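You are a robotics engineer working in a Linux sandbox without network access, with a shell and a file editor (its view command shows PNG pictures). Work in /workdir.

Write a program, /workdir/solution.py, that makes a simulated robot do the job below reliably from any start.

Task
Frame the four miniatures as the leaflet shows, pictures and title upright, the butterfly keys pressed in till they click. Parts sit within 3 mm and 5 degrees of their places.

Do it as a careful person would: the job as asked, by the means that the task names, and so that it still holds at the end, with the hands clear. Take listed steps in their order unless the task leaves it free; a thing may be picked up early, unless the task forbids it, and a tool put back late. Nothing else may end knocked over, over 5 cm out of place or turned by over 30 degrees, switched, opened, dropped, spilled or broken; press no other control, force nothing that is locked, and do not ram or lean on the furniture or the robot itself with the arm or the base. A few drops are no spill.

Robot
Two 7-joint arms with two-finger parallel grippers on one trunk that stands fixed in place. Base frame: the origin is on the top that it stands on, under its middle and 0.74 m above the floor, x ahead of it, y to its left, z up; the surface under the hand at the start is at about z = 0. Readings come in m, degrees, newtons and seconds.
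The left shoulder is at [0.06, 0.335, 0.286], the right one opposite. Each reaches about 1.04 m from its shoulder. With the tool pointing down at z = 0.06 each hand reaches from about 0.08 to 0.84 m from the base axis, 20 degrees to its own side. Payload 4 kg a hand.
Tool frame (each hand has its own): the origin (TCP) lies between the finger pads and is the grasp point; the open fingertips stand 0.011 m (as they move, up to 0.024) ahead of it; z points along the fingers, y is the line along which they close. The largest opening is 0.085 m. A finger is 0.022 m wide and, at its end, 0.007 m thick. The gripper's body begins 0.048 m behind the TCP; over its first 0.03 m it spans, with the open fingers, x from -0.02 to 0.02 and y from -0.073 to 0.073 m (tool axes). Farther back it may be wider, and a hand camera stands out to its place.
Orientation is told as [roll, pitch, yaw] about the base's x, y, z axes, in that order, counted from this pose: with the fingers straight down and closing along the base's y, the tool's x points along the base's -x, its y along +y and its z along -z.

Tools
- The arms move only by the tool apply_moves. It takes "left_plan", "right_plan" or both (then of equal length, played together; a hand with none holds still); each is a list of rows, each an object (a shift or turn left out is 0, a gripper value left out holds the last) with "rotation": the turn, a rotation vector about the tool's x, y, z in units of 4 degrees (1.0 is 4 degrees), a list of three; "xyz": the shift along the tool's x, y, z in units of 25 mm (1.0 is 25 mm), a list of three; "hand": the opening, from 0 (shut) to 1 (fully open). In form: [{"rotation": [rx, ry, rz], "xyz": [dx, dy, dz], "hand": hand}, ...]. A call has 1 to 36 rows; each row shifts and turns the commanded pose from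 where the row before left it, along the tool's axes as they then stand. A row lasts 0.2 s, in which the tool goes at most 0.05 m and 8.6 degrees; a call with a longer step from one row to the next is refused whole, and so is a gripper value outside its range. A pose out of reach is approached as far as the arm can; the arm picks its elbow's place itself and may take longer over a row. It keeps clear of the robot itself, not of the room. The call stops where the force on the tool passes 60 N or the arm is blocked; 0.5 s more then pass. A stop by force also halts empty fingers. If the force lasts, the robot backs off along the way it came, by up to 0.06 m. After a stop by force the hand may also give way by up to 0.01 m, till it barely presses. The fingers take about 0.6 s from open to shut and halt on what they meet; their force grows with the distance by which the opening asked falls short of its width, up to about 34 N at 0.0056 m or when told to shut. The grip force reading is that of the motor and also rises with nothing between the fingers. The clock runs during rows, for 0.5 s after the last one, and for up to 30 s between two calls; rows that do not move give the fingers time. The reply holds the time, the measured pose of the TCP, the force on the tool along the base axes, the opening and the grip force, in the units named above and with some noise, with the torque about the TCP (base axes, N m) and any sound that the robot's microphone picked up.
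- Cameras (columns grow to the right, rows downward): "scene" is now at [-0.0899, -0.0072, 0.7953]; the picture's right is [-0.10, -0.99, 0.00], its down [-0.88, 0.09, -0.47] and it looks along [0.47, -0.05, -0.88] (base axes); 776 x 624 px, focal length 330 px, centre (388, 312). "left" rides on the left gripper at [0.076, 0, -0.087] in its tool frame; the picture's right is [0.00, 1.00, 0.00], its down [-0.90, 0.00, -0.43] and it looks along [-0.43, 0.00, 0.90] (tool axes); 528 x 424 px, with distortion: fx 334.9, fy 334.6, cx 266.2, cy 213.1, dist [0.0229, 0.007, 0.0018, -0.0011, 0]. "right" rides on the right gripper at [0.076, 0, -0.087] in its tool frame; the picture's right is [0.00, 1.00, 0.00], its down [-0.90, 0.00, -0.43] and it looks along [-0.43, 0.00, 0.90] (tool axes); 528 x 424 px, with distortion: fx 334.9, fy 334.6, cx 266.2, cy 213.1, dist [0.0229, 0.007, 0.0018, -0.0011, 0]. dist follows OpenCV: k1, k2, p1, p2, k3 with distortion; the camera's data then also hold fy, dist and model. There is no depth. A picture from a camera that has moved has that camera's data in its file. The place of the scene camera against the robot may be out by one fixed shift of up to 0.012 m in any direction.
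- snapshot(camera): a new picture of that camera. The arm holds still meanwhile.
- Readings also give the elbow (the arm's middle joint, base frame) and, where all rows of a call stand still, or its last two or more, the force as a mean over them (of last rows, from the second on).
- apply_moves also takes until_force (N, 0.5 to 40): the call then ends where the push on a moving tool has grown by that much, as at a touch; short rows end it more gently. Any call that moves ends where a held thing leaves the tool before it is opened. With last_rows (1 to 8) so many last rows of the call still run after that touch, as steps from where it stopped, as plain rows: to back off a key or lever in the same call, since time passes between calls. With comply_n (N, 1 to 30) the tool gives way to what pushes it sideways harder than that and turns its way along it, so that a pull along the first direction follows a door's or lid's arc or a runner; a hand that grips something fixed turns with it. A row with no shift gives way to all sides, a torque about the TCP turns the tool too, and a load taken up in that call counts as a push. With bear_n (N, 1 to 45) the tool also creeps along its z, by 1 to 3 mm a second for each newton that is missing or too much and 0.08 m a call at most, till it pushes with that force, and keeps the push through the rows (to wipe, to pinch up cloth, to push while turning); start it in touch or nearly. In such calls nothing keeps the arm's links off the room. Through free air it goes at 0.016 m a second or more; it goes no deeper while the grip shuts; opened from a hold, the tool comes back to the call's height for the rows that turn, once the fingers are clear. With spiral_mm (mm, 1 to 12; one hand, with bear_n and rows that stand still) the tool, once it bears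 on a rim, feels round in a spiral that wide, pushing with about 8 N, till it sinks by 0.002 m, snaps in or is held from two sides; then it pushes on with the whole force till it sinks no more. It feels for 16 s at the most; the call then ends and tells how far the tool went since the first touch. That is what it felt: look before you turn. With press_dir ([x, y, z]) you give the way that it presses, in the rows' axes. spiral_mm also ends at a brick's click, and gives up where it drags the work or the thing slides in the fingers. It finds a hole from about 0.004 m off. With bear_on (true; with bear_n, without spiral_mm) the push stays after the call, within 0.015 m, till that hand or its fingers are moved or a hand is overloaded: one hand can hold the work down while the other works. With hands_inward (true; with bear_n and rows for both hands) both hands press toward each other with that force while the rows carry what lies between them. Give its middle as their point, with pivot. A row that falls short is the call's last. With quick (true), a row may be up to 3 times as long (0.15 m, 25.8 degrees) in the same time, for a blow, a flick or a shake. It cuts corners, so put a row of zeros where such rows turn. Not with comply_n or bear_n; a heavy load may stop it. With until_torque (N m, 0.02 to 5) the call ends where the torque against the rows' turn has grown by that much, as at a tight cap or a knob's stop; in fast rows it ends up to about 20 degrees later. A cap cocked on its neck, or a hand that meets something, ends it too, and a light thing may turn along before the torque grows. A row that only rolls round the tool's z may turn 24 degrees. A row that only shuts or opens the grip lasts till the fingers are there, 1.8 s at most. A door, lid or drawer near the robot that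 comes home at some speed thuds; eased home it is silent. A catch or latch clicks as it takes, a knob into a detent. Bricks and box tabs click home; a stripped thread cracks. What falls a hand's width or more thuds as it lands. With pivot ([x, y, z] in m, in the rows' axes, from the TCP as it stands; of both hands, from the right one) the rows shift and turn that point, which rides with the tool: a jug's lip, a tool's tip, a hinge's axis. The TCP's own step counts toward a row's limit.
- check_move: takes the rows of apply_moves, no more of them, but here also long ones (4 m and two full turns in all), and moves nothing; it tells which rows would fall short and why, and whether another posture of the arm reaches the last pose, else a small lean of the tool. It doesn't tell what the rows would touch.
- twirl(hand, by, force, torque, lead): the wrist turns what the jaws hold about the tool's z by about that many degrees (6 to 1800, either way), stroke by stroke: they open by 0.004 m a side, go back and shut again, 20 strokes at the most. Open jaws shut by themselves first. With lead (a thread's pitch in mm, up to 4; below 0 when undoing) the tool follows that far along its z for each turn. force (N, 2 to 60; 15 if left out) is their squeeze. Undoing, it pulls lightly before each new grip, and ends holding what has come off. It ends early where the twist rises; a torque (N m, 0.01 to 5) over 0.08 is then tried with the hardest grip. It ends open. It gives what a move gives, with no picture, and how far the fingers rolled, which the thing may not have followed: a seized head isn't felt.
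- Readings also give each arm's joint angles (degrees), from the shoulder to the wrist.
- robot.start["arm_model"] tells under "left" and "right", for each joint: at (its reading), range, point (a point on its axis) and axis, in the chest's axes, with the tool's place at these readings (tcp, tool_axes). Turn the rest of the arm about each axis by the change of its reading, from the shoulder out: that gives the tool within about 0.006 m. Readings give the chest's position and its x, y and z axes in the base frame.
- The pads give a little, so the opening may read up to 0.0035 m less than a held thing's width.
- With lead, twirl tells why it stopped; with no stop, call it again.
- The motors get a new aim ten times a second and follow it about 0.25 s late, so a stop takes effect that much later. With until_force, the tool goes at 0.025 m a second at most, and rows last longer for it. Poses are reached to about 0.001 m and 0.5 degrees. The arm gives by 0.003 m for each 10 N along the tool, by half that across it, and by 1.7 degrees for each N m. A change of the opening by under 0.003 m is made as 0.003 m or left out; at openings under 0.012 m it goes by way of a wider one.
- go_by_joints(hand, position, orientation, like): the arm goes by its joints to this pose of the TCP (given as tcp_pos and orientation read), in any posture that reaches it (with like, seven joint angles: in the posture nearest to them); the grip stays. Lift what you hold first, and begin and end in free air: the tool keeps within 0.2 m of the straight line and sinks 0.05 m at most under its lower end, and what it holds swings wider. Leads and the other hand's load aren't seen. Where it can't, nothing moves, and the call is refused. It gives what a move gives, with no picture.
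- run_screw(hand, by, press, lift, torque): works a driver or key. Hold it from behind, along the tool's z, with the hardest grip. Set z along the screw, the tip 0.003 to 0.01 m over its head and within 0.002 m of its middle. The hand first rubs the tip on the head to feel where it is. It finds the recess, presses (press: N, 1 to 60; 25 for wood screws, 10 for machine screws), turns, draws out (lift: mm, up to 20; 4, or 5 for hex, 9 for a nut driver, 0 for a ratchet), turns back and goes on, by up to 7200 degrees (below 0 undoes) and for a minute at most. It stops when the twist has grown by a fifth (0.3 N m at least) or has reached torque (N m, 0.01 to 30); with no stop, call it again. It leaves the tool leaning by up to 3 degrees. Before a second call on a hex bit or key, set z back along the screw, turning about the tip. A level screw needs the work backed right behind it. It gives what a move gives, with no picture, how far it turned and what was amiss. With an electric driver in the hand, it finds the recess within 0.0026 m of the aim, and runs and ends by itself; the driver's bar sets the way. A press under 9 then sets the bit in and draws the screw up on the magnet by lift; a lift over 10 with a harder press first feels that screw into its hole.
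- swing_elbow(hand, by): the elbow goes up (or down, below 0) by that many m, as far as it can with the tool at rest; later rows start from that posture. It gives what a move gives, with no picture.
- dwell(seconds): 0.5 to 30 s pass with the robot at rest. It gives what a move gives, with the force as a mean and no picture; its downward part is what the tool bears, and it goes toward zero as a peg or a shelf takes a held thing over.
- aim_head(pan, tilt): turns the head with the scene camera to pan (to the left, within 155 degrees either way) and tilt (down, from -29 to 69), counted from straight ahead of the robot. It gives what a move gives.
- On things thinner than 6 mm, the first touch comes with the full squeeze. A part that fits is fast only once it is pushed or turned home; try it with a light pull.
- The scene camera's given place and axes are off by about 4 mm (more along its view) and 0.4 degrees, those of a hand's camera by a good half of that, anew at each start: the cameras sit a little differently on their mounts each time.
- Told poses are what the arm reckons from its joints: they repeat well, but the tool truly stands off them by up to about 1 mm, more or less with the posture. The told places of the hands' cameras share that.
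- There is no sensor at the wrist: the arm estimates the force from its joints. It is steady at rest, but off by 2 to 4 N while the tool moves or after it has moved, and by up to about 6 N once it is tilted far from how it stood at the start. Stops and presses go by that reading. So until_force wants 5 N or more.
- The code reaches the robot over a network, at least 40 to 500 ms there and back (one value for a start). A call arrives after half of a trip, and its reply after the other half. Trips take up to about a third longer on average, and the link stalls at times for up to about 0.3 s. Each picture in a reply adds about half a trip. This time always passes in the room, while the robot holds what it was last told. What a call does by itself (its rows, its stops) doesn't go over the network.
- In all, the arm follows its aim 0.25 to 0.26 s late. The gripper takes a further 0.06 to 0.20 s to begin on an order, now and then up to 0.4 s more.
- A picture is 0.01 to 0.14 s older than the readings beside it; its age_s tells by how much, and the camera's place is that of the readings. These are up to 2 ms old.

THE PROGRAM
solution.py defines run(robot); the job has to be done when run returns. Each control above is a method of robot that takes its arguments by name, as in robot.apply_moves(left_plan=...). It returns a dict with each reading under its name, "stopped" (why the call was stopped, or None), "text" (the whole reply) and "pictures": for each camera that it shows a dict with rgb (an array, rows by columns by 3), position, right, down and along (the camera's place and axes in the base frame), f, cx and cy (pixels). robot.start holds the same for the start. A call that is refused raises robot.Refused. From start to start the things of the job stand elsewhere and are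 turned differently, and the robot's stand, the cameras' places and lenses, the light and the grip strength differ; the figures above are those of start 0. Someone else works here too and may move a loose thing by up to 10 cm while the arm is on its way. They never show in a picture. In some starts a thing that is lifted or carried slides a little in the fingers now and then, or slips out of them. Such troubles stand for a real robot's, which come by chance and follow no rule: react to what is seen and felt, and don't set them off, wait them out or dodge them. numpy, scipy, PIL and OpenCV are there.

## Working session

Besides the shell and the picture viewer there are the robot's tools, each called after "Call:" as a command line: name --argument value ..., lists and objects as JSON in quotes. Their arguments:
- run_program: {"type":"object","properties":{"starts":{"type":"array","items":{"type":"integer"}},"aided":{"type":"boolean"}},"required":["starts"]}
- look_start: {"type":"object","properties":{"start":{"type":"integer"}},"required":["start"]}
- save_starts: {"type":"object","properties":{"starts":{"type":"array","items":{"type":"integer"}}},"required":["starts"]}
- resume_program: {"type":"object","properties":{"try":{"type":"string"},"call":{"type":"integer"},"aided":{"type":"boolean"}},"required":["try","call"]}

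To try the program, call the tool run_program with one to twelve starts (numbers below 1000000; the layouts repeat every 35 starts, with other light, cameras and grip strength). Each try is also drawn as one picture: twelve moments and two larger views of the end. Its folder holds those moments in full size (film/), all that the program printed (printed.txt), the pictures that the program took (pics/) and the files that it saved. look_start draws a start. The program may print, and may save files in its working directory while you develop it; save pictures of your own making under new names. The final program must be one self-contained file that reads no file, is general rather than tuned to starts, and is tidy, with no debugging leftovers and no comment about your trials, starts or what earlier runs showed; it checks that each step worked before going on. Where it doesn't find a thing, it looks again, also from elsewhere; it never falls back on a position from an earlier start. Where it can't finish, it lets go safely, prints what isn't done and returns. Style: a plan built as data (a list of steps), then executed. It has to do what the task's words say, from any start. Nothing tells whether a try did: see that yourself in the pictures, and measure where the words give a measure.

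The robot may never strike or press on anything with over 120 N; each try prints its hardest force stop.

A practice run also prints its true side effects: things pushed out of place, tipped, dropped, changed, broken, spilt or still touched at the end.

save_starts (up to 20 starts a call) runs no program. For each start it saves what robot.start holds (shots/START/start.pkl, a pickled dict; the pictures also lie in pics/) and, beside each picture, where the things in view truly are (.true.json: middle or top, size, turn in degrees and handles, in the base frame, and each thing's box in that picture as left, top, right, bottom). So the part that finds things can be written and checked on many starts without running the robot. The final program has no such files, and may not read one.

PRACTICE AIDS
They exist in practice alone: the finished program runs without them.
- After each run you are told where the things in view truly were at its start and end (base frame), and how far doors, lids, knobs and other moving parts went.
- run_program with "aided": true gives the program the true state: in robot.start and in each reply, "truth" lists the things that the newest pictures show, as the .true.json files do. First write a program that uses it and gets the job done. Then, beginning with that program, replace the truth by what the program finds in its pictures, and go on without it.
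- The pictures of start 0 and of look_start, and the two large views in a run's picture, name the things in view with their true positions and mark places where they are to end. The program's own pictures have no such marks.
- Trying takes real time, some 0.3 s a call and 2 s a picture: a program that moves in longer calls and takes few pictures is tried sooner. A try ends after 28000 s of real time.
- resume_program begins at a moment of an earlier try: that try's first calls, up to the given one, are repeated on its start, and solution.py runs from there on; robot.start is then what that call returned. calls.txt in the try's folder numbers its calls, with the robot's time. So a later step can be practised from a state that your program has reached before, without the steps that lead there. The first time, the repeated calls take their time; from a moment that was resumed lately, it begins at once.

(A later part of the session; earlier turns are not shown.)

View /tmp/m.png

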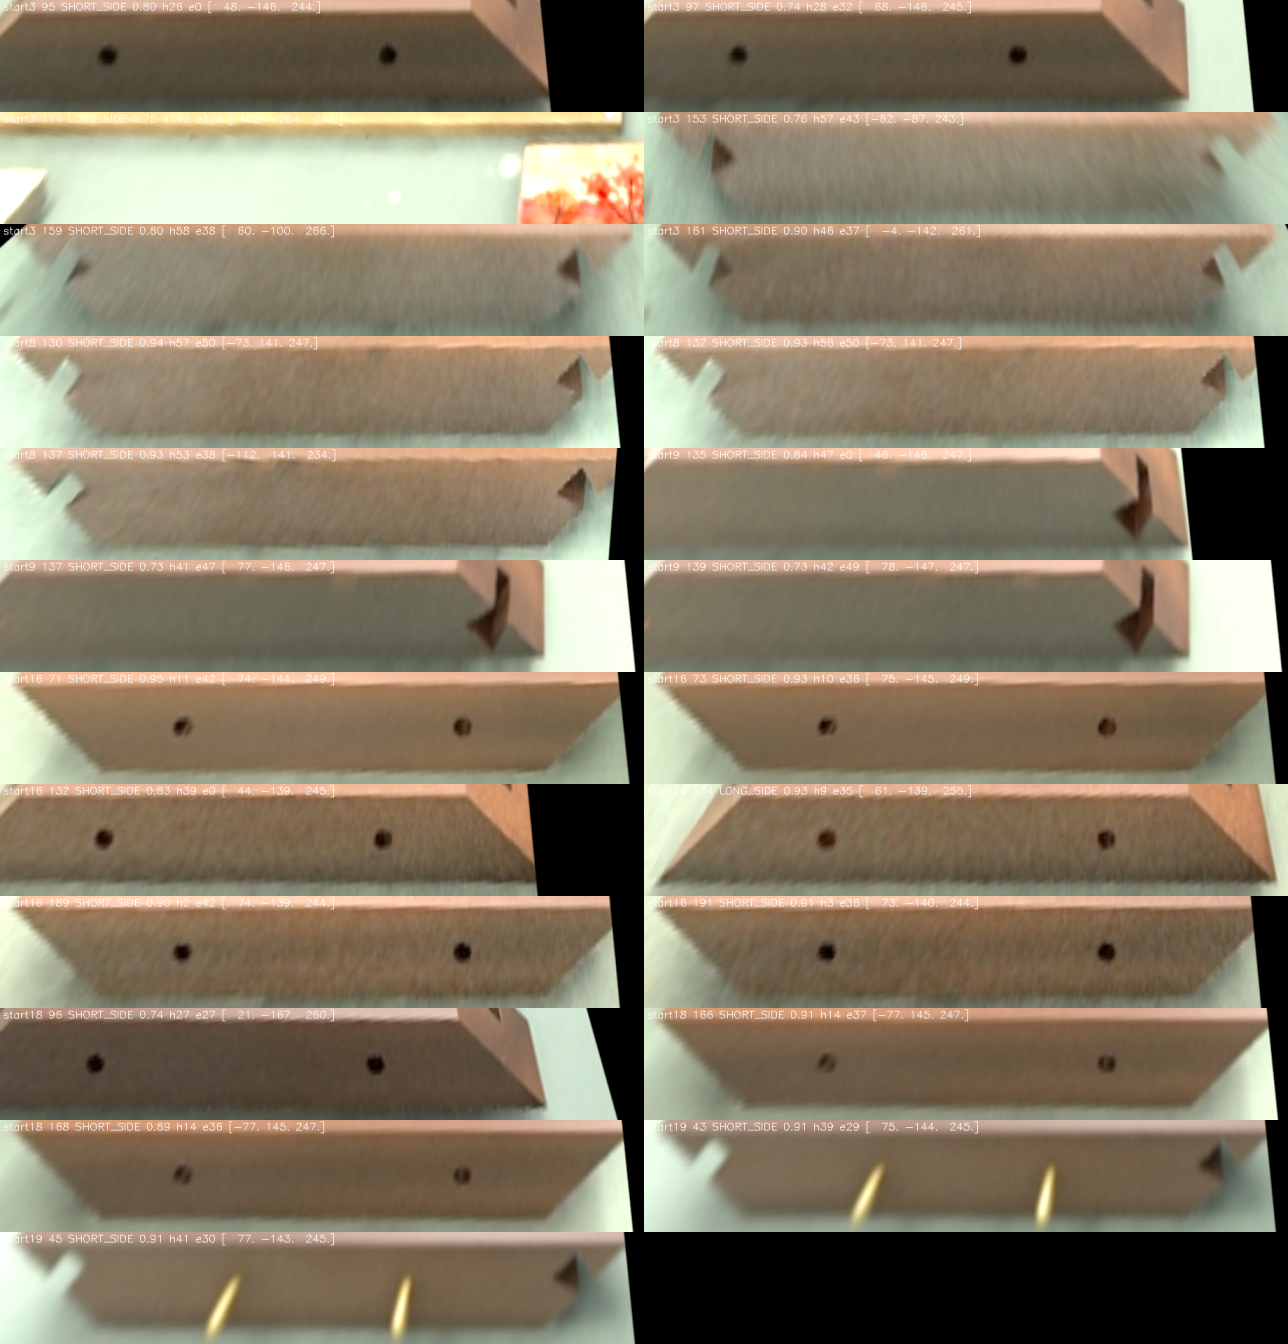

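```bash
cd /workdir && wc -l parts/*.py && cat parts/a_geometry.py parts/b_shapes.py
```

```text
   83 parts/a_geometry.py
  122 parts/b_shapes.py
  209 parts/c_vision.py
  196 parts/d_arms.py
  151 parts/e_kinds.py
  176 parts/f_motion.py
  150 parts/g_telling.py
  551 parts/h_job.py
 1638 total
"""Frames the four miniatures: pictures, mouldings, butterfly keys and title plate.

Lengths are in mm and angles in degrees; a pose is a 4 x 4 matrix in the robot's base frame.
A part's own frame has its origin under its middle, x along its length and y towards the top
of its picture or title.  The board's frame has its origin on the middle of the frame back.
"""
import collections
import contextlib
import itertools
import math
from dataclasses import dataclass, replace

import cv2
import numpy as np
from scipy.optimize import least_squares, linear_sum_assignment
from scipy.spatial.transform import Rotation


# ---------------------------------------------------------------- poses

def pose(x=0.0, y=0.0, z=0.0, roll=0.0, pitch=0.0, yaw=0.0):
    sr, sp, sy = (math.sin(math.radians(a)) for a in (roll, pitch, yaw))
    cr, cp, cy = (math.cos(math.radians(a)) for a in (roll, pitch, yaw))
    return np.array([[cy * cp, cy * sp * sr - sy * cr, cy * sp * cr + sy * sr, x],
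                     [sy * cp, sy * sp * sr + cy * cr, sy * sp * cr - cy * sr, y],
                     [-sp, cp * sr, cp * cr, z],
                     [0.0, 0.0, 0.0, 1.0]])


def inv(T):
    out = np.eye(4)
    out[:3, :3] = T[:3, :3].T
    out[:3, 3] = -T[:3, :3].T @ T[:3, 3]
    return out


def carry(T, points):
    return np.asarray(points, float) @ T[:3, :3].T + T[:3, 3]


def raised(T, height):
    return pose(z=height) @ T


def yaw_of(T):
    return math.degrees(math.atan2(T[1, 0], T[0, 0]))


def lean_of(T):
    return math.degrees(math.acos(np.clip(T[2, 2], -1, 1)))


def turn_between(A, B):
    """The rotation vector, in A's axes, that takes A's orientation to B's."""
    return np.degrees(Rotation.from_matrix(A[:3, :3].T @ B[:3, :3]).as_rotvec())


def apart(A, B):
    """Distance and angle between two poses."""
    return np.linalg.norm(A[:3, 3] - B[:3, 3]), np.linalg.norm(turn_between(A, B))


def between(A, B, share):
    out = np.eye(4)
    out[:3, :3] = A[:3, :3] @ Rotation.from_rotvec(np.radians(turn_between(A, B)) * share).as_matrix()
    out[:3, 3] = A[:3, 3] + (B[:3, 3] - A[:3, 3]) * share
    return out


def nearest_on(path, point):
    """The pose on a chain of poses that lies nearest to a point."""
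    poses = [between(A, B, share) for A, B in zip(path, path[1:]) for share in np.linspace(0, 1, 13)]
    return min(poses, key=lambda T: math.dist(T[:3, 3], point))


def box(xs, ys, zs):
    return np.array(list(itertools.product(xs, ys, zs)), float)


def rectangle(length, width):
    return np.array([(-1, -1), (1, -1), (1, 1), (-1, 1)]) * (length / 2, width / 2)


# ---------------------------------------------------------------- shapes

class Prism:
    """An upright solid with a counter-clockwise outline, seen by its edges.

    Its foot may be smaller than its top by `chamfer`.  `profile` gives an uneven top as (distances
    from the middle, heights)."""

    def __init__(self, outline, height, spacing, foot_weight=0.3, chamfer=0.0, profile=None, most=200):
        self.outline, self.height, self.foot_weight = np.array(outline, float), height, foot_weight
        self.half = abs(self.outline).max(axis=0)
        self.radius = np.linalg.norm(self.outline, axis=1).max()
        points, along = [], []
        for a, b in zip(self.outline, np.roll(self.outline, -1, axis=0)):
            length = np.linalg.norm(b - a)
            for s in np.linspace(1.3, length - 1.3, min(most, max(2, round(length / spacing)))):
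                x, y = a + (b - a) * s / length
                points.append([x, y, np.interp(abs(x), *profile) if profile else height])
                along.append([*((b - a) / length), 0.0])
        self.points, self.along = np.array(points), np.array(along)
        self.outward = np.cross(self.along, (0, 0, 1))
        self.feet = self.points * (1, 1, 0) - chamfer * self.outward
        hull = cv2.convexHull(self.outline.astype(np.float32))
        self.exposed = np.array([cv2.pointPolygonTest(hull, (p[0], p[1]), True) < 3.2 for p in points])
        self.corners = np.array([(x, y, z) for x, y in hull[:, 0] for z in (0, height)])
        grid = box(*(np.arange(-half, half, max(1.5, self.radius / 25)) for half in self.half), [height])
        self.face = grid[self.depth(grid) > 1.2]

    def depth(self, points):
        """How far inside the outline each point lies; below zero outside."""
        contour = self.outline.astype(np.float32)
        return np.array([cv2.pointPolygonTest(contour, (p[0], p[1]), True) for p in points])

    def edges(self, eye):
        """Points, directions and weights of the edges that show from `eye`."""
        sight = eye - self.points
        side_px = 335 * self.height * (sight * self.outward).sum(axis=1) / (sight ** 2).sum(axis=1)
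        foot = (side_px > 3) & self.exposed & (self.foot_weight > 0)
        weight = np.where((side_px > 0.5) & (side_px <= 3), 0.3, 1.0)
        return (np.vstack([self.points, self.feet[foot]]), np.vstack([self.along, self.along[foot]]),
                np.concatenate([weight, np.full(foot.sum(), self.foot_weight)]))


class Round:
    """A peg or pin, given as rings of (radius, height) and seen by its silhouette."""

    def __init__(self, *rings):
        self.rings = np.array(rings, float)
        angles = np.radians(np.arange(0, 360, 22.5))
        self.outward = np.column_stack([np.cos(angles), np.sin(angles)])

    def edges(self, eye):
        shear = self.outward @ (-eye[:2] / eye[2])
        ring = self.rings[np.argmax(self.rings[:, 0] + np.outer(shear, self.rings[:, 1]), axis=1)]
        along = np.column_stack([-self.outward[:, 1], self.outward[:, 0], np.zeros(len(ring))])
        return np.column_stack([self.outward * ring[:, :1], ring[:, 1]]), along, np.ones(len(ring))


class Group:
    """Several shapes, each with its pose."""

    def __init__(self, members):
        self.members = list(members)

    def edges(self, eye):
        found = [(T, *shape.edges(carry(inv(T), eye))) for shape, T in self.members]
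        return (np.vstack([carry(T, points) for T, points, _, _ in found]),
                np.vstack([along @ T[:3, :3].T for T, _, along, _ in found]),
                np.concatenate([weight for _, _, _, weight in found]))


def mirrored(right_half):
    return list(right_half) + [(-x, y) for x, y in reversed(right_half)]


def butterfly(length, width, waist):
    return [(side * x, side * y) for side in (1, -1) for x, y in ((length / 2, width / 2), (0, waist / 2), (-length / 2, width / 2))]


MINIATURE = Prism(rectangle(56, 56), 12, 3.0)
MOULDING = Prism(mirrored([(111.4, -16), (98.7, -3.3), (93.0, -13.1), (83.5, -3.8), (93.4, 2.0), (79.4, 16)]), 22, 3.0)
MOULDING_ON_SHORT_SIDE = Prism(rectangle(222.8, 22), 32, 3.0)
MOULDING_ON_LONG_SIDE = Prism(rectangle(222.8, 22), 32, 3.0, profile=((79.4, 111.4), (32, 0)))
MOULDING_TOP = Prism(MOULDING.outline, 22, 1.5, foot_weight=0)
KEY = Prism(butterfly(22, 12.3, 6.0), 13, 1.2, chamfer=0.7)
KEY_UPSIDE_DOWN = Prism(butterfly(20.6, 10.8, 4.7), 13, 1.2, chamfer=-0.7)
KEY_ON_SIDE = Prism(rectangle(22, 12.8), 12.4, 1.2, foot_weight=0, profile=((0, 11), (9.3, 12.4)))
KEY_ON_END = Prism(rectangle(12.6, 12.6), 22, 1.0, foot_weight=0)
RECESS = Prism(butterfly(23, 13.4, 7), 9.5, 1.0, foot_weight=0)
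PLATE = Prism(rectangle(76, 18), 9, 2.0)
PLATE_ON_SIDE = Prism(rectangle(76, 9), 18, 2.0, foot_weight=0.6)
JIG_BASE = Prism(rectangle(259, 259), 6, 6.0, foot_weight=0)
JIG_RIM = Prism(rectangle(241.6, 241.6), 12, 6.0, foot_weight=0)
BOARD = Prism(rectangle(224, 224), 15, 6.0, foot_weight=0)
LEAFLET_FOOT = Prism(rectangle(420, 24), 0, 8.0)
LEAFLET = np.array([(x, -12 + 142 * up, 265 * up) for x in np.linspace(-210, 210, 22) for up in np.linspace(0, 1, 16)])
PEG = Round((3, 0), (3, 7), (2, 9))
PEGS = [pose(yaw=side) @ pose(x, -96) for side in (0, 90, 180, 270) for x in (-50, 50)]
PINS = [(Round((1.5, 31)), pose(x)) for x in (-31, 31)]
HOLES = Group((Round((2.5, PLATE.height)), T) for _, T in PINS)
# What is measured of a part in the fingers stresses the features that fix it along the jaws.
IN_HAND = {MINIATURE: MINIATURE,
           MOULDING: Prism(MOULDING.outline, 22, 1.5, most=50),
           KEY: Prism(KEY.outline, 13, 1.2, foot_weight=1, chamfer=0.7),
           PLATE: Group([(PLATE, pose()), (HOLES, pose())])}

# A colour is one or more ranges of log(R/G), log(B/G) and log(G), each counted from the bench's own colour.
ANY = (-9, 9)
GLARE = ((0.07, 0.50), (-1.1, 0.12), (0.15, 9))
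COLOURS = {
    'green': [((-9, -0.10), (-9, -0.28), ANY)],
    'yellow': [((0.10, 0.60), (-9, -0.80), (-0.1, 9))],
    'red': [((0.72, 9), (-9, 0.15), ANY)],
    'blue': [((-9, 0.10), (0.25, 9), (-1.0, 9))],
    'dark wood': [((0.24, 0.85), (-0.32, 0.30), (-9, -0.12))],
    'pale wood': [((0.15, 0.48), (-0.40, 0.02), (-0.15, 9)), GLARE],
    'brass': [((0.17, 0.55), (-1.1, -0.30), (-0.55, 9)), GLARE],
    'black': [((-0.1, 0.35), (-0.1, 0.5), (-9, -0.45))],
    'paper': [((0.04, 0.35), (0.0, 0.35), (-0.05, 9))],
}
```

```bash
cd /workdir && cat parts/c_vision.py parts/d_arms.py
```

```text
# ---------------------------------------------------------------- seeing

def told_pose(picture):
    T = pose(*(1000 * np.array(picture['position'])))
    T[:3, :3] = Rotation.from_matrix(np.array([picture['right'], picture['down'], picture['along']]).T).as_matrix()
    return T


class View:
    """One picture and the pose of the camera that took it."""

    def __init__(self, picture, camera):
        self.pose = camera
        self.focal = np.array([picture['f'], picture.get('fy', picture['f'])])
        self.centre = np.array([picture['cx'], picture['cy']])
        self.dist = picture.get('dist', (0, 0, 0, 0, 0))
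        self.image = np.asarray(picture['rgb'], np.float32)
        self.free = np.zeros(self.image.shape[:2], np.uint8)
        self.free[3:-3, 3:-3] = 1
        red, green, blue = np.moveaxis(np.log(cv2.GaussianBlur(self.image, (0, 0), 0.7) + 4), 2, 0)
        tones = np.dstack([red - green, blue - green, green])
        self.tones = tones - self.bench_tone(tones[::4, ::4].reshape(-1, 3))

    @staticmethod
    def bench_tone(tones):
        """The commonest greenish colour in the picture."""
        greenness = -tones[:, 0] - tones[:, 1]
        tones = tones[(greenness > 0.2) & (greenness < 0.62) & (tones[:, 2] > 4.0)]
        if len(tones) < 50:
            return np.array([-0.14, -0.2, 5.0], np.float32)
        counts, a, b = np.histogram2d(tones[:, 0], tones[:, 1], bins=50, range=[(-0.6, 0.4), (-0.7, 0.3)])
        i, j = np.unravel_index(cv2.GaussianBlur(counts, (0, 0), 1).argmax(), counts.shape)
        near = np.hypot(tones[:, 0] - a[i] - 0.01, tones[:, 1] - b[j] - 0.01) < 0.06
        return np.median(tones[near], axis=0)

    def pixels(self, points):
        """Where points given in the camera's frame show."""
        depth = np.maximum(points[..., 2], 1.0)
        x, y = np.clip(points[..., 0] / depth, -3, 3), np.clip(points[..., 1] / depth, -3, 3)
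        k1, k2, p1, p2, k3 = self.dist
        r2 = x * x + y * y
        gain = 1 + r2 * (k1 + r2 * (k2 + r2 * k3))
        return np.stack([x * gain + 2 * p1 * x * y + p2 * (r2 + 2 * x * x),
                         y * gain + 2 * p2 * x * y + p1 * (r2 + 2 * y * y)], axis=-1) * self.focal + self.centre

    def project(self, points):
        return self.pixels(carry(inv(self.pose), points))

    @staticmethod
    def sample(image, pixels, mode=cv2.INTER_LINEAR):
        grid = pixels.astype(np.float32)
        if grid.ndim == 2:
            return cv2.remap(image, grid[None], None, mode)[0]
        return cv2.remap(image, grid, None, mode)

    def shows(self, pixels):
        return self.sample(self.free, pixels, cv2.INTER_NEAREST) > 0

    def hide(self, points, margin=3):
        """Marks what the convex hull of these points covers as not to be used."""
        points = carry(inv(self.pose), points)
        if (points[:, 2] > 1).any():
            hull = cv2.convexHull(self.pixels(points[points[:, 2] > 1]).round().astype(np.int32))
            cv2.fillConvexPoly(self.free, hull, 0)
            cv2.polylines(self.free, [hull], True, 0, 2 * margin)

    def coloured(self, colour, pixels):
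        """How well the picture has this colour at these pixels, from 0 to 1."""
        tones = self.sample(self.tones, pixels)
        inside = [np.minimum(tones - low, high - tones).min(axis=-1) for low, high in np.swapaxes(COLOURS[colour], 1, 2)]
        return np.clip(np.max(inside, axis=0) / 0.08 + 0.5, 0, 1)

    def brightness(self, T, xs, ys, z):
        """The picture's brightness on a grid in the frame T; rows follow ys."""
        grid = box(xs, ys, [z]).reshape(len(xs), len(ys), 3).swapaxes(0, 1)
        return self.sample(self.image, self.project(carry(T, grid))).mean(axis=-1)

    def trace(self, shape, T, reach):
        """Finds the edges of a shape with pose T in the camera's frame, up to `reach` pixels off."""
        points, along, weight = shape.edges(inv(T)[:3, 3])
        at = self.pixels(carry(T, points))
        tangent = self.pixels(carry(T, points + 0.1 * along)) - at
        tangent /= np.linalg.norm(tangent, axis=1, keepdims=True) + 1e-9
        normal = tangent[:, ::-1] * (1, -1)
        keep = self.shows(at)
        if not keep.any():
            return points[keep], normal[keep], at[keep], weight[keep], weight[keep], 0.0
        seen = weight[keep].sum() / weight.sum()
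        points, weight, at, tangent, normal = (v[keep] for v in (points, weight, at, tangent, normal))
        offsets = np.arange(-reach - 1, reach + 1.1, 0.5)
        line = at[:, None] + offsets[:, None] * normal[:, None]
        profile = sum(self.sample(self.image, line + s * tangent[:, None], cv2.INTER_CUBIC) for s in (-1, 0, 1)) / 3
        slope = np.sqrt(((profile[:, 2:] - profile[:, :-2]) ** 2).mean(axis=2))
        before, middle, after = slope[:, :-2], slope[:, 1:-1], slope[:, 2:]
        offsets = offsets[2:-2]
        peaks = np.where((middle >= before) & (middle > after), middle, 0)
        rows = np.arange(len(points))
        best = np.argmax(np.sqrt(peaks) * np.exp(-0.5 * (offsets / reach) ** 2), axis=1)
        before, middle, after = before[rows, best], middle[rows, best], after[rows, best]
        shift = offsets[best] + np.clip(0.25 * (before - after) / np.minimum(before - 2 * middle + after, -1e-6), -0.25, 0.25)
        contrast = peaks[rows, best] / (profile.mean(axis=(1, 2)) + 30)
        return points, normal, at + shift[:, None] * normal, weight, np.clip((contrast - 0.02) / 0.04, 0, 1), seen


@dataclass
class Sighting:
    pose: np.ndarray
    support: float = 0.0    # share of the visible edges that the picture has
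    seen: float = 0.0       # share of the edges that is visible


def fit_edges(views, shape, guess, sigma, x):
    """Moves the shape by x = (shift, turn), expected within `sigma` of zero, onto its edges."""
    starts = [inv(view.pose) @ guess for view in views]
    for reach in (4, 2.5, 1.5, 1.5):
        traces = [view.trace(shape, start @ pose(*x), reach) for view, start in zip(views, starts)]
        weight, strength = (np.concatenate([trace[i] for trace in traces]) for i in (3, 4))
        if len(weight) < 8:
            return Sighting(guess)

        def misses(x):
            return np.concatenate([((view.pixels(carry(start @ pose(*x), points)) - found) * normal).sum(axis=1)
                                   for view, start, (points, normal, found, *_) in zip(views, starts, traces)])

        miss = misses(x)
        slopes = np.column_stack([(misses(x + 0.01 * step) - miss) / 0.01 for step in np.eye(6)])
        change = np.zeros(6)
        for scale in (reach, reach / 2, reach / 3, reach / 3):
            w = 200 * weight / weight.sum() * strength / (1 + ((miss + slopes @ change) / scale) ** 2) ** 2
            change = np.linalg.solve(slopes.T @ (slopes * w[:, None]) + np.diag(sigma ** -2),
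                                     -slopes.T @ (miss * w) - x / sigma ** 2)
        x = x + change
    support = (weight * strength * np.exp(-0.5 * (misses(x) / 0.7) ** 2)).sum() / weight.sum()
    return Sighting(guess @ pose(*x), support, np.mean([trace[5] for trace in traces]))


# How far a fit may stray from its guess: shifts along, then turns about, x, y and z.
LYING = (20, 20, 0.05, 0.02, 0.02, 20)
ASKEW = (20, 20, 15, 15, 15, 20)


def refine(views, shape, guess, sigma=LYING, rings=(2,), heights=(0,)):
    """The best edge fit that is found from the guess and from rings of starts round it."""
    shifts = [(0, 0)] + [(radius * math.cos(a), radius * math.sin(a)) for radius in rings
                         for a in np.linspace(0, 2 * math.pi, max(6, round(1.5 * radius)), endpoint=False)]
    fits = [fit_edges(views, shape, guess, np.array(sigma, float), np.array([x, y, z, 0, 0, 0.0]))
            for x, y in shifts for z in heights]
    return max(fits, key=lambda sighting: sighting.support)


def colour_share(view, prism, colour, T):
    pixels = view.project(carry(T, prism.face))
    shown = view.shows(pixels)
    return float(view.coloured(colour, pixels)[shown].mean()) if shown.any() else 0.0


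def weakest_side(view, prism, T):
    """The support that the picture gives to the least supported visible side of a prism."""
    local = inv(view.pose) @ T
    points, normal, found, weight, strength, _ = view.trace(prism, local, 2)
    misses = ((view.pixels(carry(local, points)) - found) * normal).sum(axis=1)
    agreement = strength * np.exp(-0.5 * misses ** 2)
    across = points[:, :2] / prism.half
    side = np.argmax(np.hstack([across, -across]), axis=1)
    return min((np.average(agreement[side == i], weights=weight[side == i]) for i in range(4) if (side == i).sum() > 3), default=0)


def stencil(prism, yaw, step, size):
    """What the top of a prism looks like to `sweep`: edge directions, its face and a ring round it."""
    T, out = pose(yaw=yaw), np.zeros((size, size, 4), np.float32)
    cells = np.round(carry(T, prism.points)[:, :2] / step).astype(int) + size // 2
    normal = prism.outward @ T[:3, :3].T
    angle = 2 * np.arctan2(normal[:, 1], normal[:, 0])
    np.add.at(out, (cells[:, 1], cells[:, 0], 0), np.cos(angle) / len(cells))
    np.add.at(out, (cells[:, 1], cells[:, 0], 1), np.sin(angle) / len(cells))
    ring = (prism.points + 14 * prism.outward)[prism.exposed]
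    for channel, points in ((2, prism.face), (3, ring)):
        cells = np.round(carry(T, points)[:, :2] / step).astype(int) + size // 2
        np.add.at(out, (cells[:, 1], cells[:, 0], channel), 1 / len(cells))
    return out


def sweep(view, prism, colour, centre, half, step, yaws, floor=0.0, count=4):
    """The likeliest poses, with scores, of a prism that lies at height `floor` within `half` of `centre`."""
    pad = math.ceil((prism.radius + 15) / step)
    xs, ys = (centre[i] + step * np.arange(-round(half[i] / step) - pad, round(half[i] / step) + pad + 1) for i in (0, 1))
    pixels = view.project(np.dstack([*np.meshgrid(xs, ys), np.full((len(ys), len(xs)), floor + prism.height)]))
    shown = view.shows(pixels)
    image = np.log(view.sample(cv2.GaussianBlur(view.image, (0, 0), 0.8), pixels) + 20)
    gx, gy = (cv2.Sobel(image, cv2.CV_32F, i, 1 - i) / 8 for i in (1, 0))
    scale = shown / ((gx * gx + gy * gy).sum(axis=2) + 0.06 ** 2)
    tint = view.coloured(colour, pixels) * shown
    features = np.dstack([(gx * gx - gy * gy).sum(axis=2) * scale, 2 * (gx * gy).sum(axis=2) * scale,
                          0.7 * tint, -0.5 * tint]).astype(np.float32)
    scores = np.array([cv2.matchTemplate(features, stencil(prism, yaw, step, 2 * pad + 1), cv2.TM_CCORR) for yaw in yaws])
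    scores *= cv2.dilate(tint, np.ones((9, 9)))[pad:-pad, pad:-pad] > 0.5
    found = []
    for _ in range(count):
        k, j, i = np.unravel_index(scores.argmax(), scores.shape)
        T = pose(xs[i + pad], ys[j + pad], floor, yaw=yaws[k])
        found.append((float(scores[k, j, i]), T))
        taken = np.zeros(scores.shape[1:], np.uint8)
        hull = cv2.convexHull(((carry(T, prism.corners)[:, :2] - (xs[pad], ys[pad])) / step).round().astype(np.int32))
        cv2.fillConvexPoly(taken, hull, 1)
        cv2.polylines(taken, [hull], True, 1, round(2 * (prism.half.min() + 4) / step))
        scores[:, taken > 0] = -1
    return found


# ---------------------------------------------------------------- the arms

HANDS = ('left', 'right')
SIDE = {'left': 1, 'right': -1}
JOINT_SIGNS = {'left': np.array([-1, 1, 1, 1, 1, 1, 1]), 'right': np.array([1, 1, -1, 1, -1, 1, -1])}
UPPER_ARM, FOREARM, WRIST_TO_TCP = 420.8, 314.4, 309.5
JOINT_LOW = np.array([-165, 5, -165, 10, -165, 8, -165])
JOINT_HIGH = np.array([165, 120, 165, 141, 165, 112, 165])
SWIVELS = (20, 0, 40, -20, 60)
DOWN = pose(pitch=180)
FULL_OPENING = 85.0
SAFE_HEIGHT = 54.0


def other(hand):
    return HANDS[1 - HANDS.index(hand)]


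def shoulder(hand):
    return np.array([60.0, 330.0 * SIDE[hand], 286.0])


def fingertip(opening):
    """How far the fingertips stand ahead of the TCP."""
    return float(np.interp(opening, (0, 14, 32, 42, 56, 68, 85), (23.6, 24.1, 23.1, 22.0, 19.6, 16.5, 10.7)))


def finger_solids(opening):
    """The corners of both fingers' pads, backings and links in the tool's frame."""
    tip, inner = fingertip(opening), opening / 2
    return [box((-reach, reach), (side * (inner + near), side * (inner + far)), (back, front))
            for side in (1, -1) for reach, near, far, back, front in
            ((11, 0, 7, tip - 38, tip), (8, 7, 13, tip - 38, tip - 4), (15, 0, 25, -60, tip - 32), (20, 8, 75, -65, tip - 50))]


def bend(turn, lean):
    return pose(pitch=lean, yaw=turn)[:3, :3]


def arm_at(hand, joints):
    """The elbow's place and the tool's pose at these joint angles."""
    a = joints * JOINT_SIGNS[hand]
    upper = bend(a[0], a[1])
    fore = upper @ bend(a[2], a[3])
    elbow = shoulder(hand) + UPPER_ARM * upper[:, 2]
    T = np.eye(4)
    T[:3, :3] = fore @ bend(a[4], a[5]) @ bend(a[6] + 180, 0)
    T[:3, 3] = elbow + FOREARM * fore[:, 2] + WRIST_TO_TCP * T[:3, 2]
    return elbow, T


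def joints_for(hand, T, swivel):
    """The joint angles for a tool pose with the elbow swung outward by `swivel`, or None."""
    reach = T[:3, 3] - WRIST_TO_TCP * T[:3, 2] - shoulder(hand)
    length = np.linalg.norm(reach)
    if not 200 < length < UPPER_ARM + FOREARM:
        return None
    axis = reach / length
    up = np.array([0, 0, 1]) - axis * axis[2]
    up /= np.linalg.norm(up)
    outward = SIDE[hand] * np.array([-axis[1], axis[0], 0]) / np.hypot(axis[0], axis[1])
    ahead = (UPPER_ARM ** 2 - FOREARM ** 2 + length ** 2) / (2 * length)
    swing = math.radians(swivel)
    elbow = axis * ahead + math.sqrt(UPPER_ARM ** 2 - ahead ** 2) * (up * math.cos(swing) + outward * math.sin(swing))
    angles, axes = [], np.eye(3)
    for link in (elbow, reach - elbow, T[:3, 2]):
        x, y, z = axes.T @ link
        angles += [math.degrees(math.atan2(y, x)), math.degrees(math.atan2(math.hypot(x, y), z))]
        axes = axes @ bend(*angles[-2:])
    x, y, _ = axes.T @ -T[:3, 0]
    joints = np.array(angles + [math.degrees(math.atan2(y, x))]) * JOINT_SIGNS[hand]
    return joints if np.all((joints >= JOINT_LOW) & (joints <= JOINT_HIGH)) else None


def balls_between(a, b, radius):
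    count = max(2, math.ceil(math.dist(a, b) / radius) + 1)
    return np.column_stack([np.linspace(a, b, count), np.full(count, radius)])


def moved_balls(T, balls):
    return np.column_stack([carry(T, balls[:, :3]), balls[:, 3]])


def hand_balls(opening):
    """Balls (x, y, z, radius) in the tool's frame that cover the hand, its camera and the wrist."""
    tip, inner = fingertip(opening), opening / 2
    halves = [(0, inner + 5, tip - 10, 12), (0, inner + 9, tip - 34, 17), (0, 42 + inner / 5, -52, 23), (42, 22, -152, 30)]
    return np.array([(x, side * y, z, radius) for x, y, z, radius in halves for side in (1, -1)]
                    + [(0, 0, -65, 30), (0, 0, -105, 42), (76, 0, -98, 28), (45, 0, -120, 25)]
                    + [(0, 0, z, 47) for z in (-155, -205, -255, -305)])


def arm_balls(hand, elbow, T, tool_balls):
    """Balls round the tool, then round the forearm and the outer part of the upper arm."""
    wrist = T[:3, 3] - WRIST_TO_TCP * T[:3, 2]
    return np.vstack([moved_balls(T, tool_balls), balls_between(wrist, elbow, 50),
                      balls_between(elbow, (elbow + 2 * shoulder(hand)) / 3, 52)])


MAST = np.vstack([balls_between((0, 0, 10), (0, 0, 70), 50), balls_between((-85, 0, 105), (48, 0, 105), 28),
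                  balls_between((-10, 0, 115), (-100, 0, 770), 34), [(-95, 0, 800, 70)]])


def base_balls(hand):
    x, y, z = shoulder(hand)
    return np.vstack([balls_between((x, y, 10), (x, y, 220), 50), [(x, y, z, 68)]])


def parked(hand):
    """The pose and joint angles in which an arm waits, high and out at its own side."""
    outward = pose(*shoulder(hand)[:2], yaw=70 * SIDE[hand])
    T = outward @ pose(390, 0, 370, yaw=180) @ DOWN
    return T, joints_for(hand, T, 0)


class Room:
    """What an arm has to keep clear of while the other one waits."""

    def __init__(self, board, leaflet, waiting=None, pan=0.0):
        self.board, self.leaflet = board, leaflet
        self.robot = {}
        for hand in HANDS:
            idle = other(hand)
            elbow, T = arm_at(idle, parked(idle)[1] if waiting is None else waiting[idle])
            self.robot[hand] = np.vstack([moved_balls(pose(yaw=pan), MAST), base_balls(hand), base_balls(idle),
                                          arm_balls(idle, elbow, T, hand_balls(FULL_OPENING))])

    def clearance(self, hand, joints, tool_balls, shift=0.0):
        elbow, T = arm_at(hand, joints)
        T[:3, 3] += shift
        balls = arm_balls(hand, elbow, T, tool_balls)
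        centres, fixed = balls[:, :3], self.robot[hand]
        gaps = [(np.linalg.norm(centres[:, None] - fixed[:, :3], axis=2) - fixed[:, 3]).min(axis=1)]
        x, y, z = carry(inv(self.leaflet), centres).T
        solids = [(abs(x) - 210, 0.47 * z - 0.88 * (y + 12), z - 265)]
        x, y, z = carry(inv(self.board), centres).T
        solids += [(670 - abs(x), z - 270), (530 - abs(x), 270 - y, z - 220), (440 - y,)]  # bench ends, back corners, wall
        gaps += [np.linalg.norm(np.maximum(solid, 0), axis=0) for solid in solids]
        return (np.min(gaps, axis=0) - balls[:, 3]).min()

    def posture(self, hand, poses, tool_balls):
        """The cost and the joint angles at the first pose of the best way to reach all these poses."""
        best = (math.inf, None)
        for rank, swivel in enumerate(SWIVELS):
            cost, found = 0.5 * rank, []
            for T in poses:
                joints = joints_for(hand, T, swivel) if cost < best[0] else None
                gap = -1 if joints is None else self.clearance(hand, joints, tool_balls)
                if gap < 2:
                    break
                slack = np.minimum(joints - JOINT_LOW, JOINT_HIGH - joints) / (25, 8, 25, 12, 25, 10, 25)
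                cost += 4 * max(0, 1 - gap / 25) + 1.5 * np.maximum(0, 1 - slack).sum()
                found.append(joints)
            if len(found) == len(poses) and cost < best[0]:
                best = (cost, found[0])
        return best

    def passable(self, hand, start, goal, tool_balls):
        """Whether the arm can turn its joints evenly from one (pose, joints) to another."""
        (A, from_joints), (B, to_joints) = start, goal
        error = A[:3, 3] - arm_at(hand, from_joints)[1][:3, 3]
        bottom = [(moved_balls(T, tool_balls) @ (0, 0, 1, -1)).min() for T in (A, B)]
        room = min(12, *(self.clearance(hand, q, tool_balls, e) - 3 for q, e in ((from_joints, error), (to_joints, 0))))
        for share in np.linspace(0, 1, 4 + int(abs(to_joints - from_joints).max() / 8))[1:-1]:
            joints, shift = from_joints + (to_joints - from_joints) * share, error * (1 - share)
            T = pose(*shift) @ arm_at(hand, joints)[1]
            if ((moved_balls(T, tool_balls) @ (0, 0, 1, -1)).min() < min(SAFE_HEIGHT, min(bottom) - 3)
                    or T[2, 3] < min(A[2, 3], B[2, 3]) - 30
                    or math.dist(T[:3, 3], A[:3, 3] + (B[:3, 3] - A[:3, 3]) * share) > 140
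                    or self.clearance(hand, joints, tool_balls, shift) < room):
                return False
        return True

    def route(self, hand, start, goal, tool_balls, lift=0, depth=3):
        """The stops (pose, joints) on a free way to the goal, or None; `lift` asks for a detour."""
        if not lift and self.passable(hand, start, goal, tool_balls):
            return [goal]
        middle = (start[1] + goal[1]) / 2
        T = arm_at(hand, middle)[1]
        T[2, 3] = (start[0][2, 3] + goal[0][2, 3]) / 2 + lift
        inward = (self.board[:3, 3] - T[:3, 3]) * (1, 1, 0)
        tried = 0
        for rise, pull in ((8, 0), (60, 0), (8, 0.4), (140, 0), (60, 0.7), (240, 0), (140, 0.7), (330, 0.3)) if depth else ():
            via = pose(*(inward * pull + (0, 0, rise))) @ T
            options = [q for q in (joints_for(hand, via, swivel) for swivel in SWIVELS)
                       if q is not None and self.clearance(hand, q, tool_balls) > 15]
            if options and tried < 3:
                tried += 1
                stop = (via, min(options, key=lambda q: abs(q - middle).sum()))
                first = self.route(hand, start, stop, tool_balls, 0, depth - 1)
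                second = first and self.route(hand, stop, goal, tool_balls, 0, depth - 1)
                if second:
                    return first + second
        return None
```

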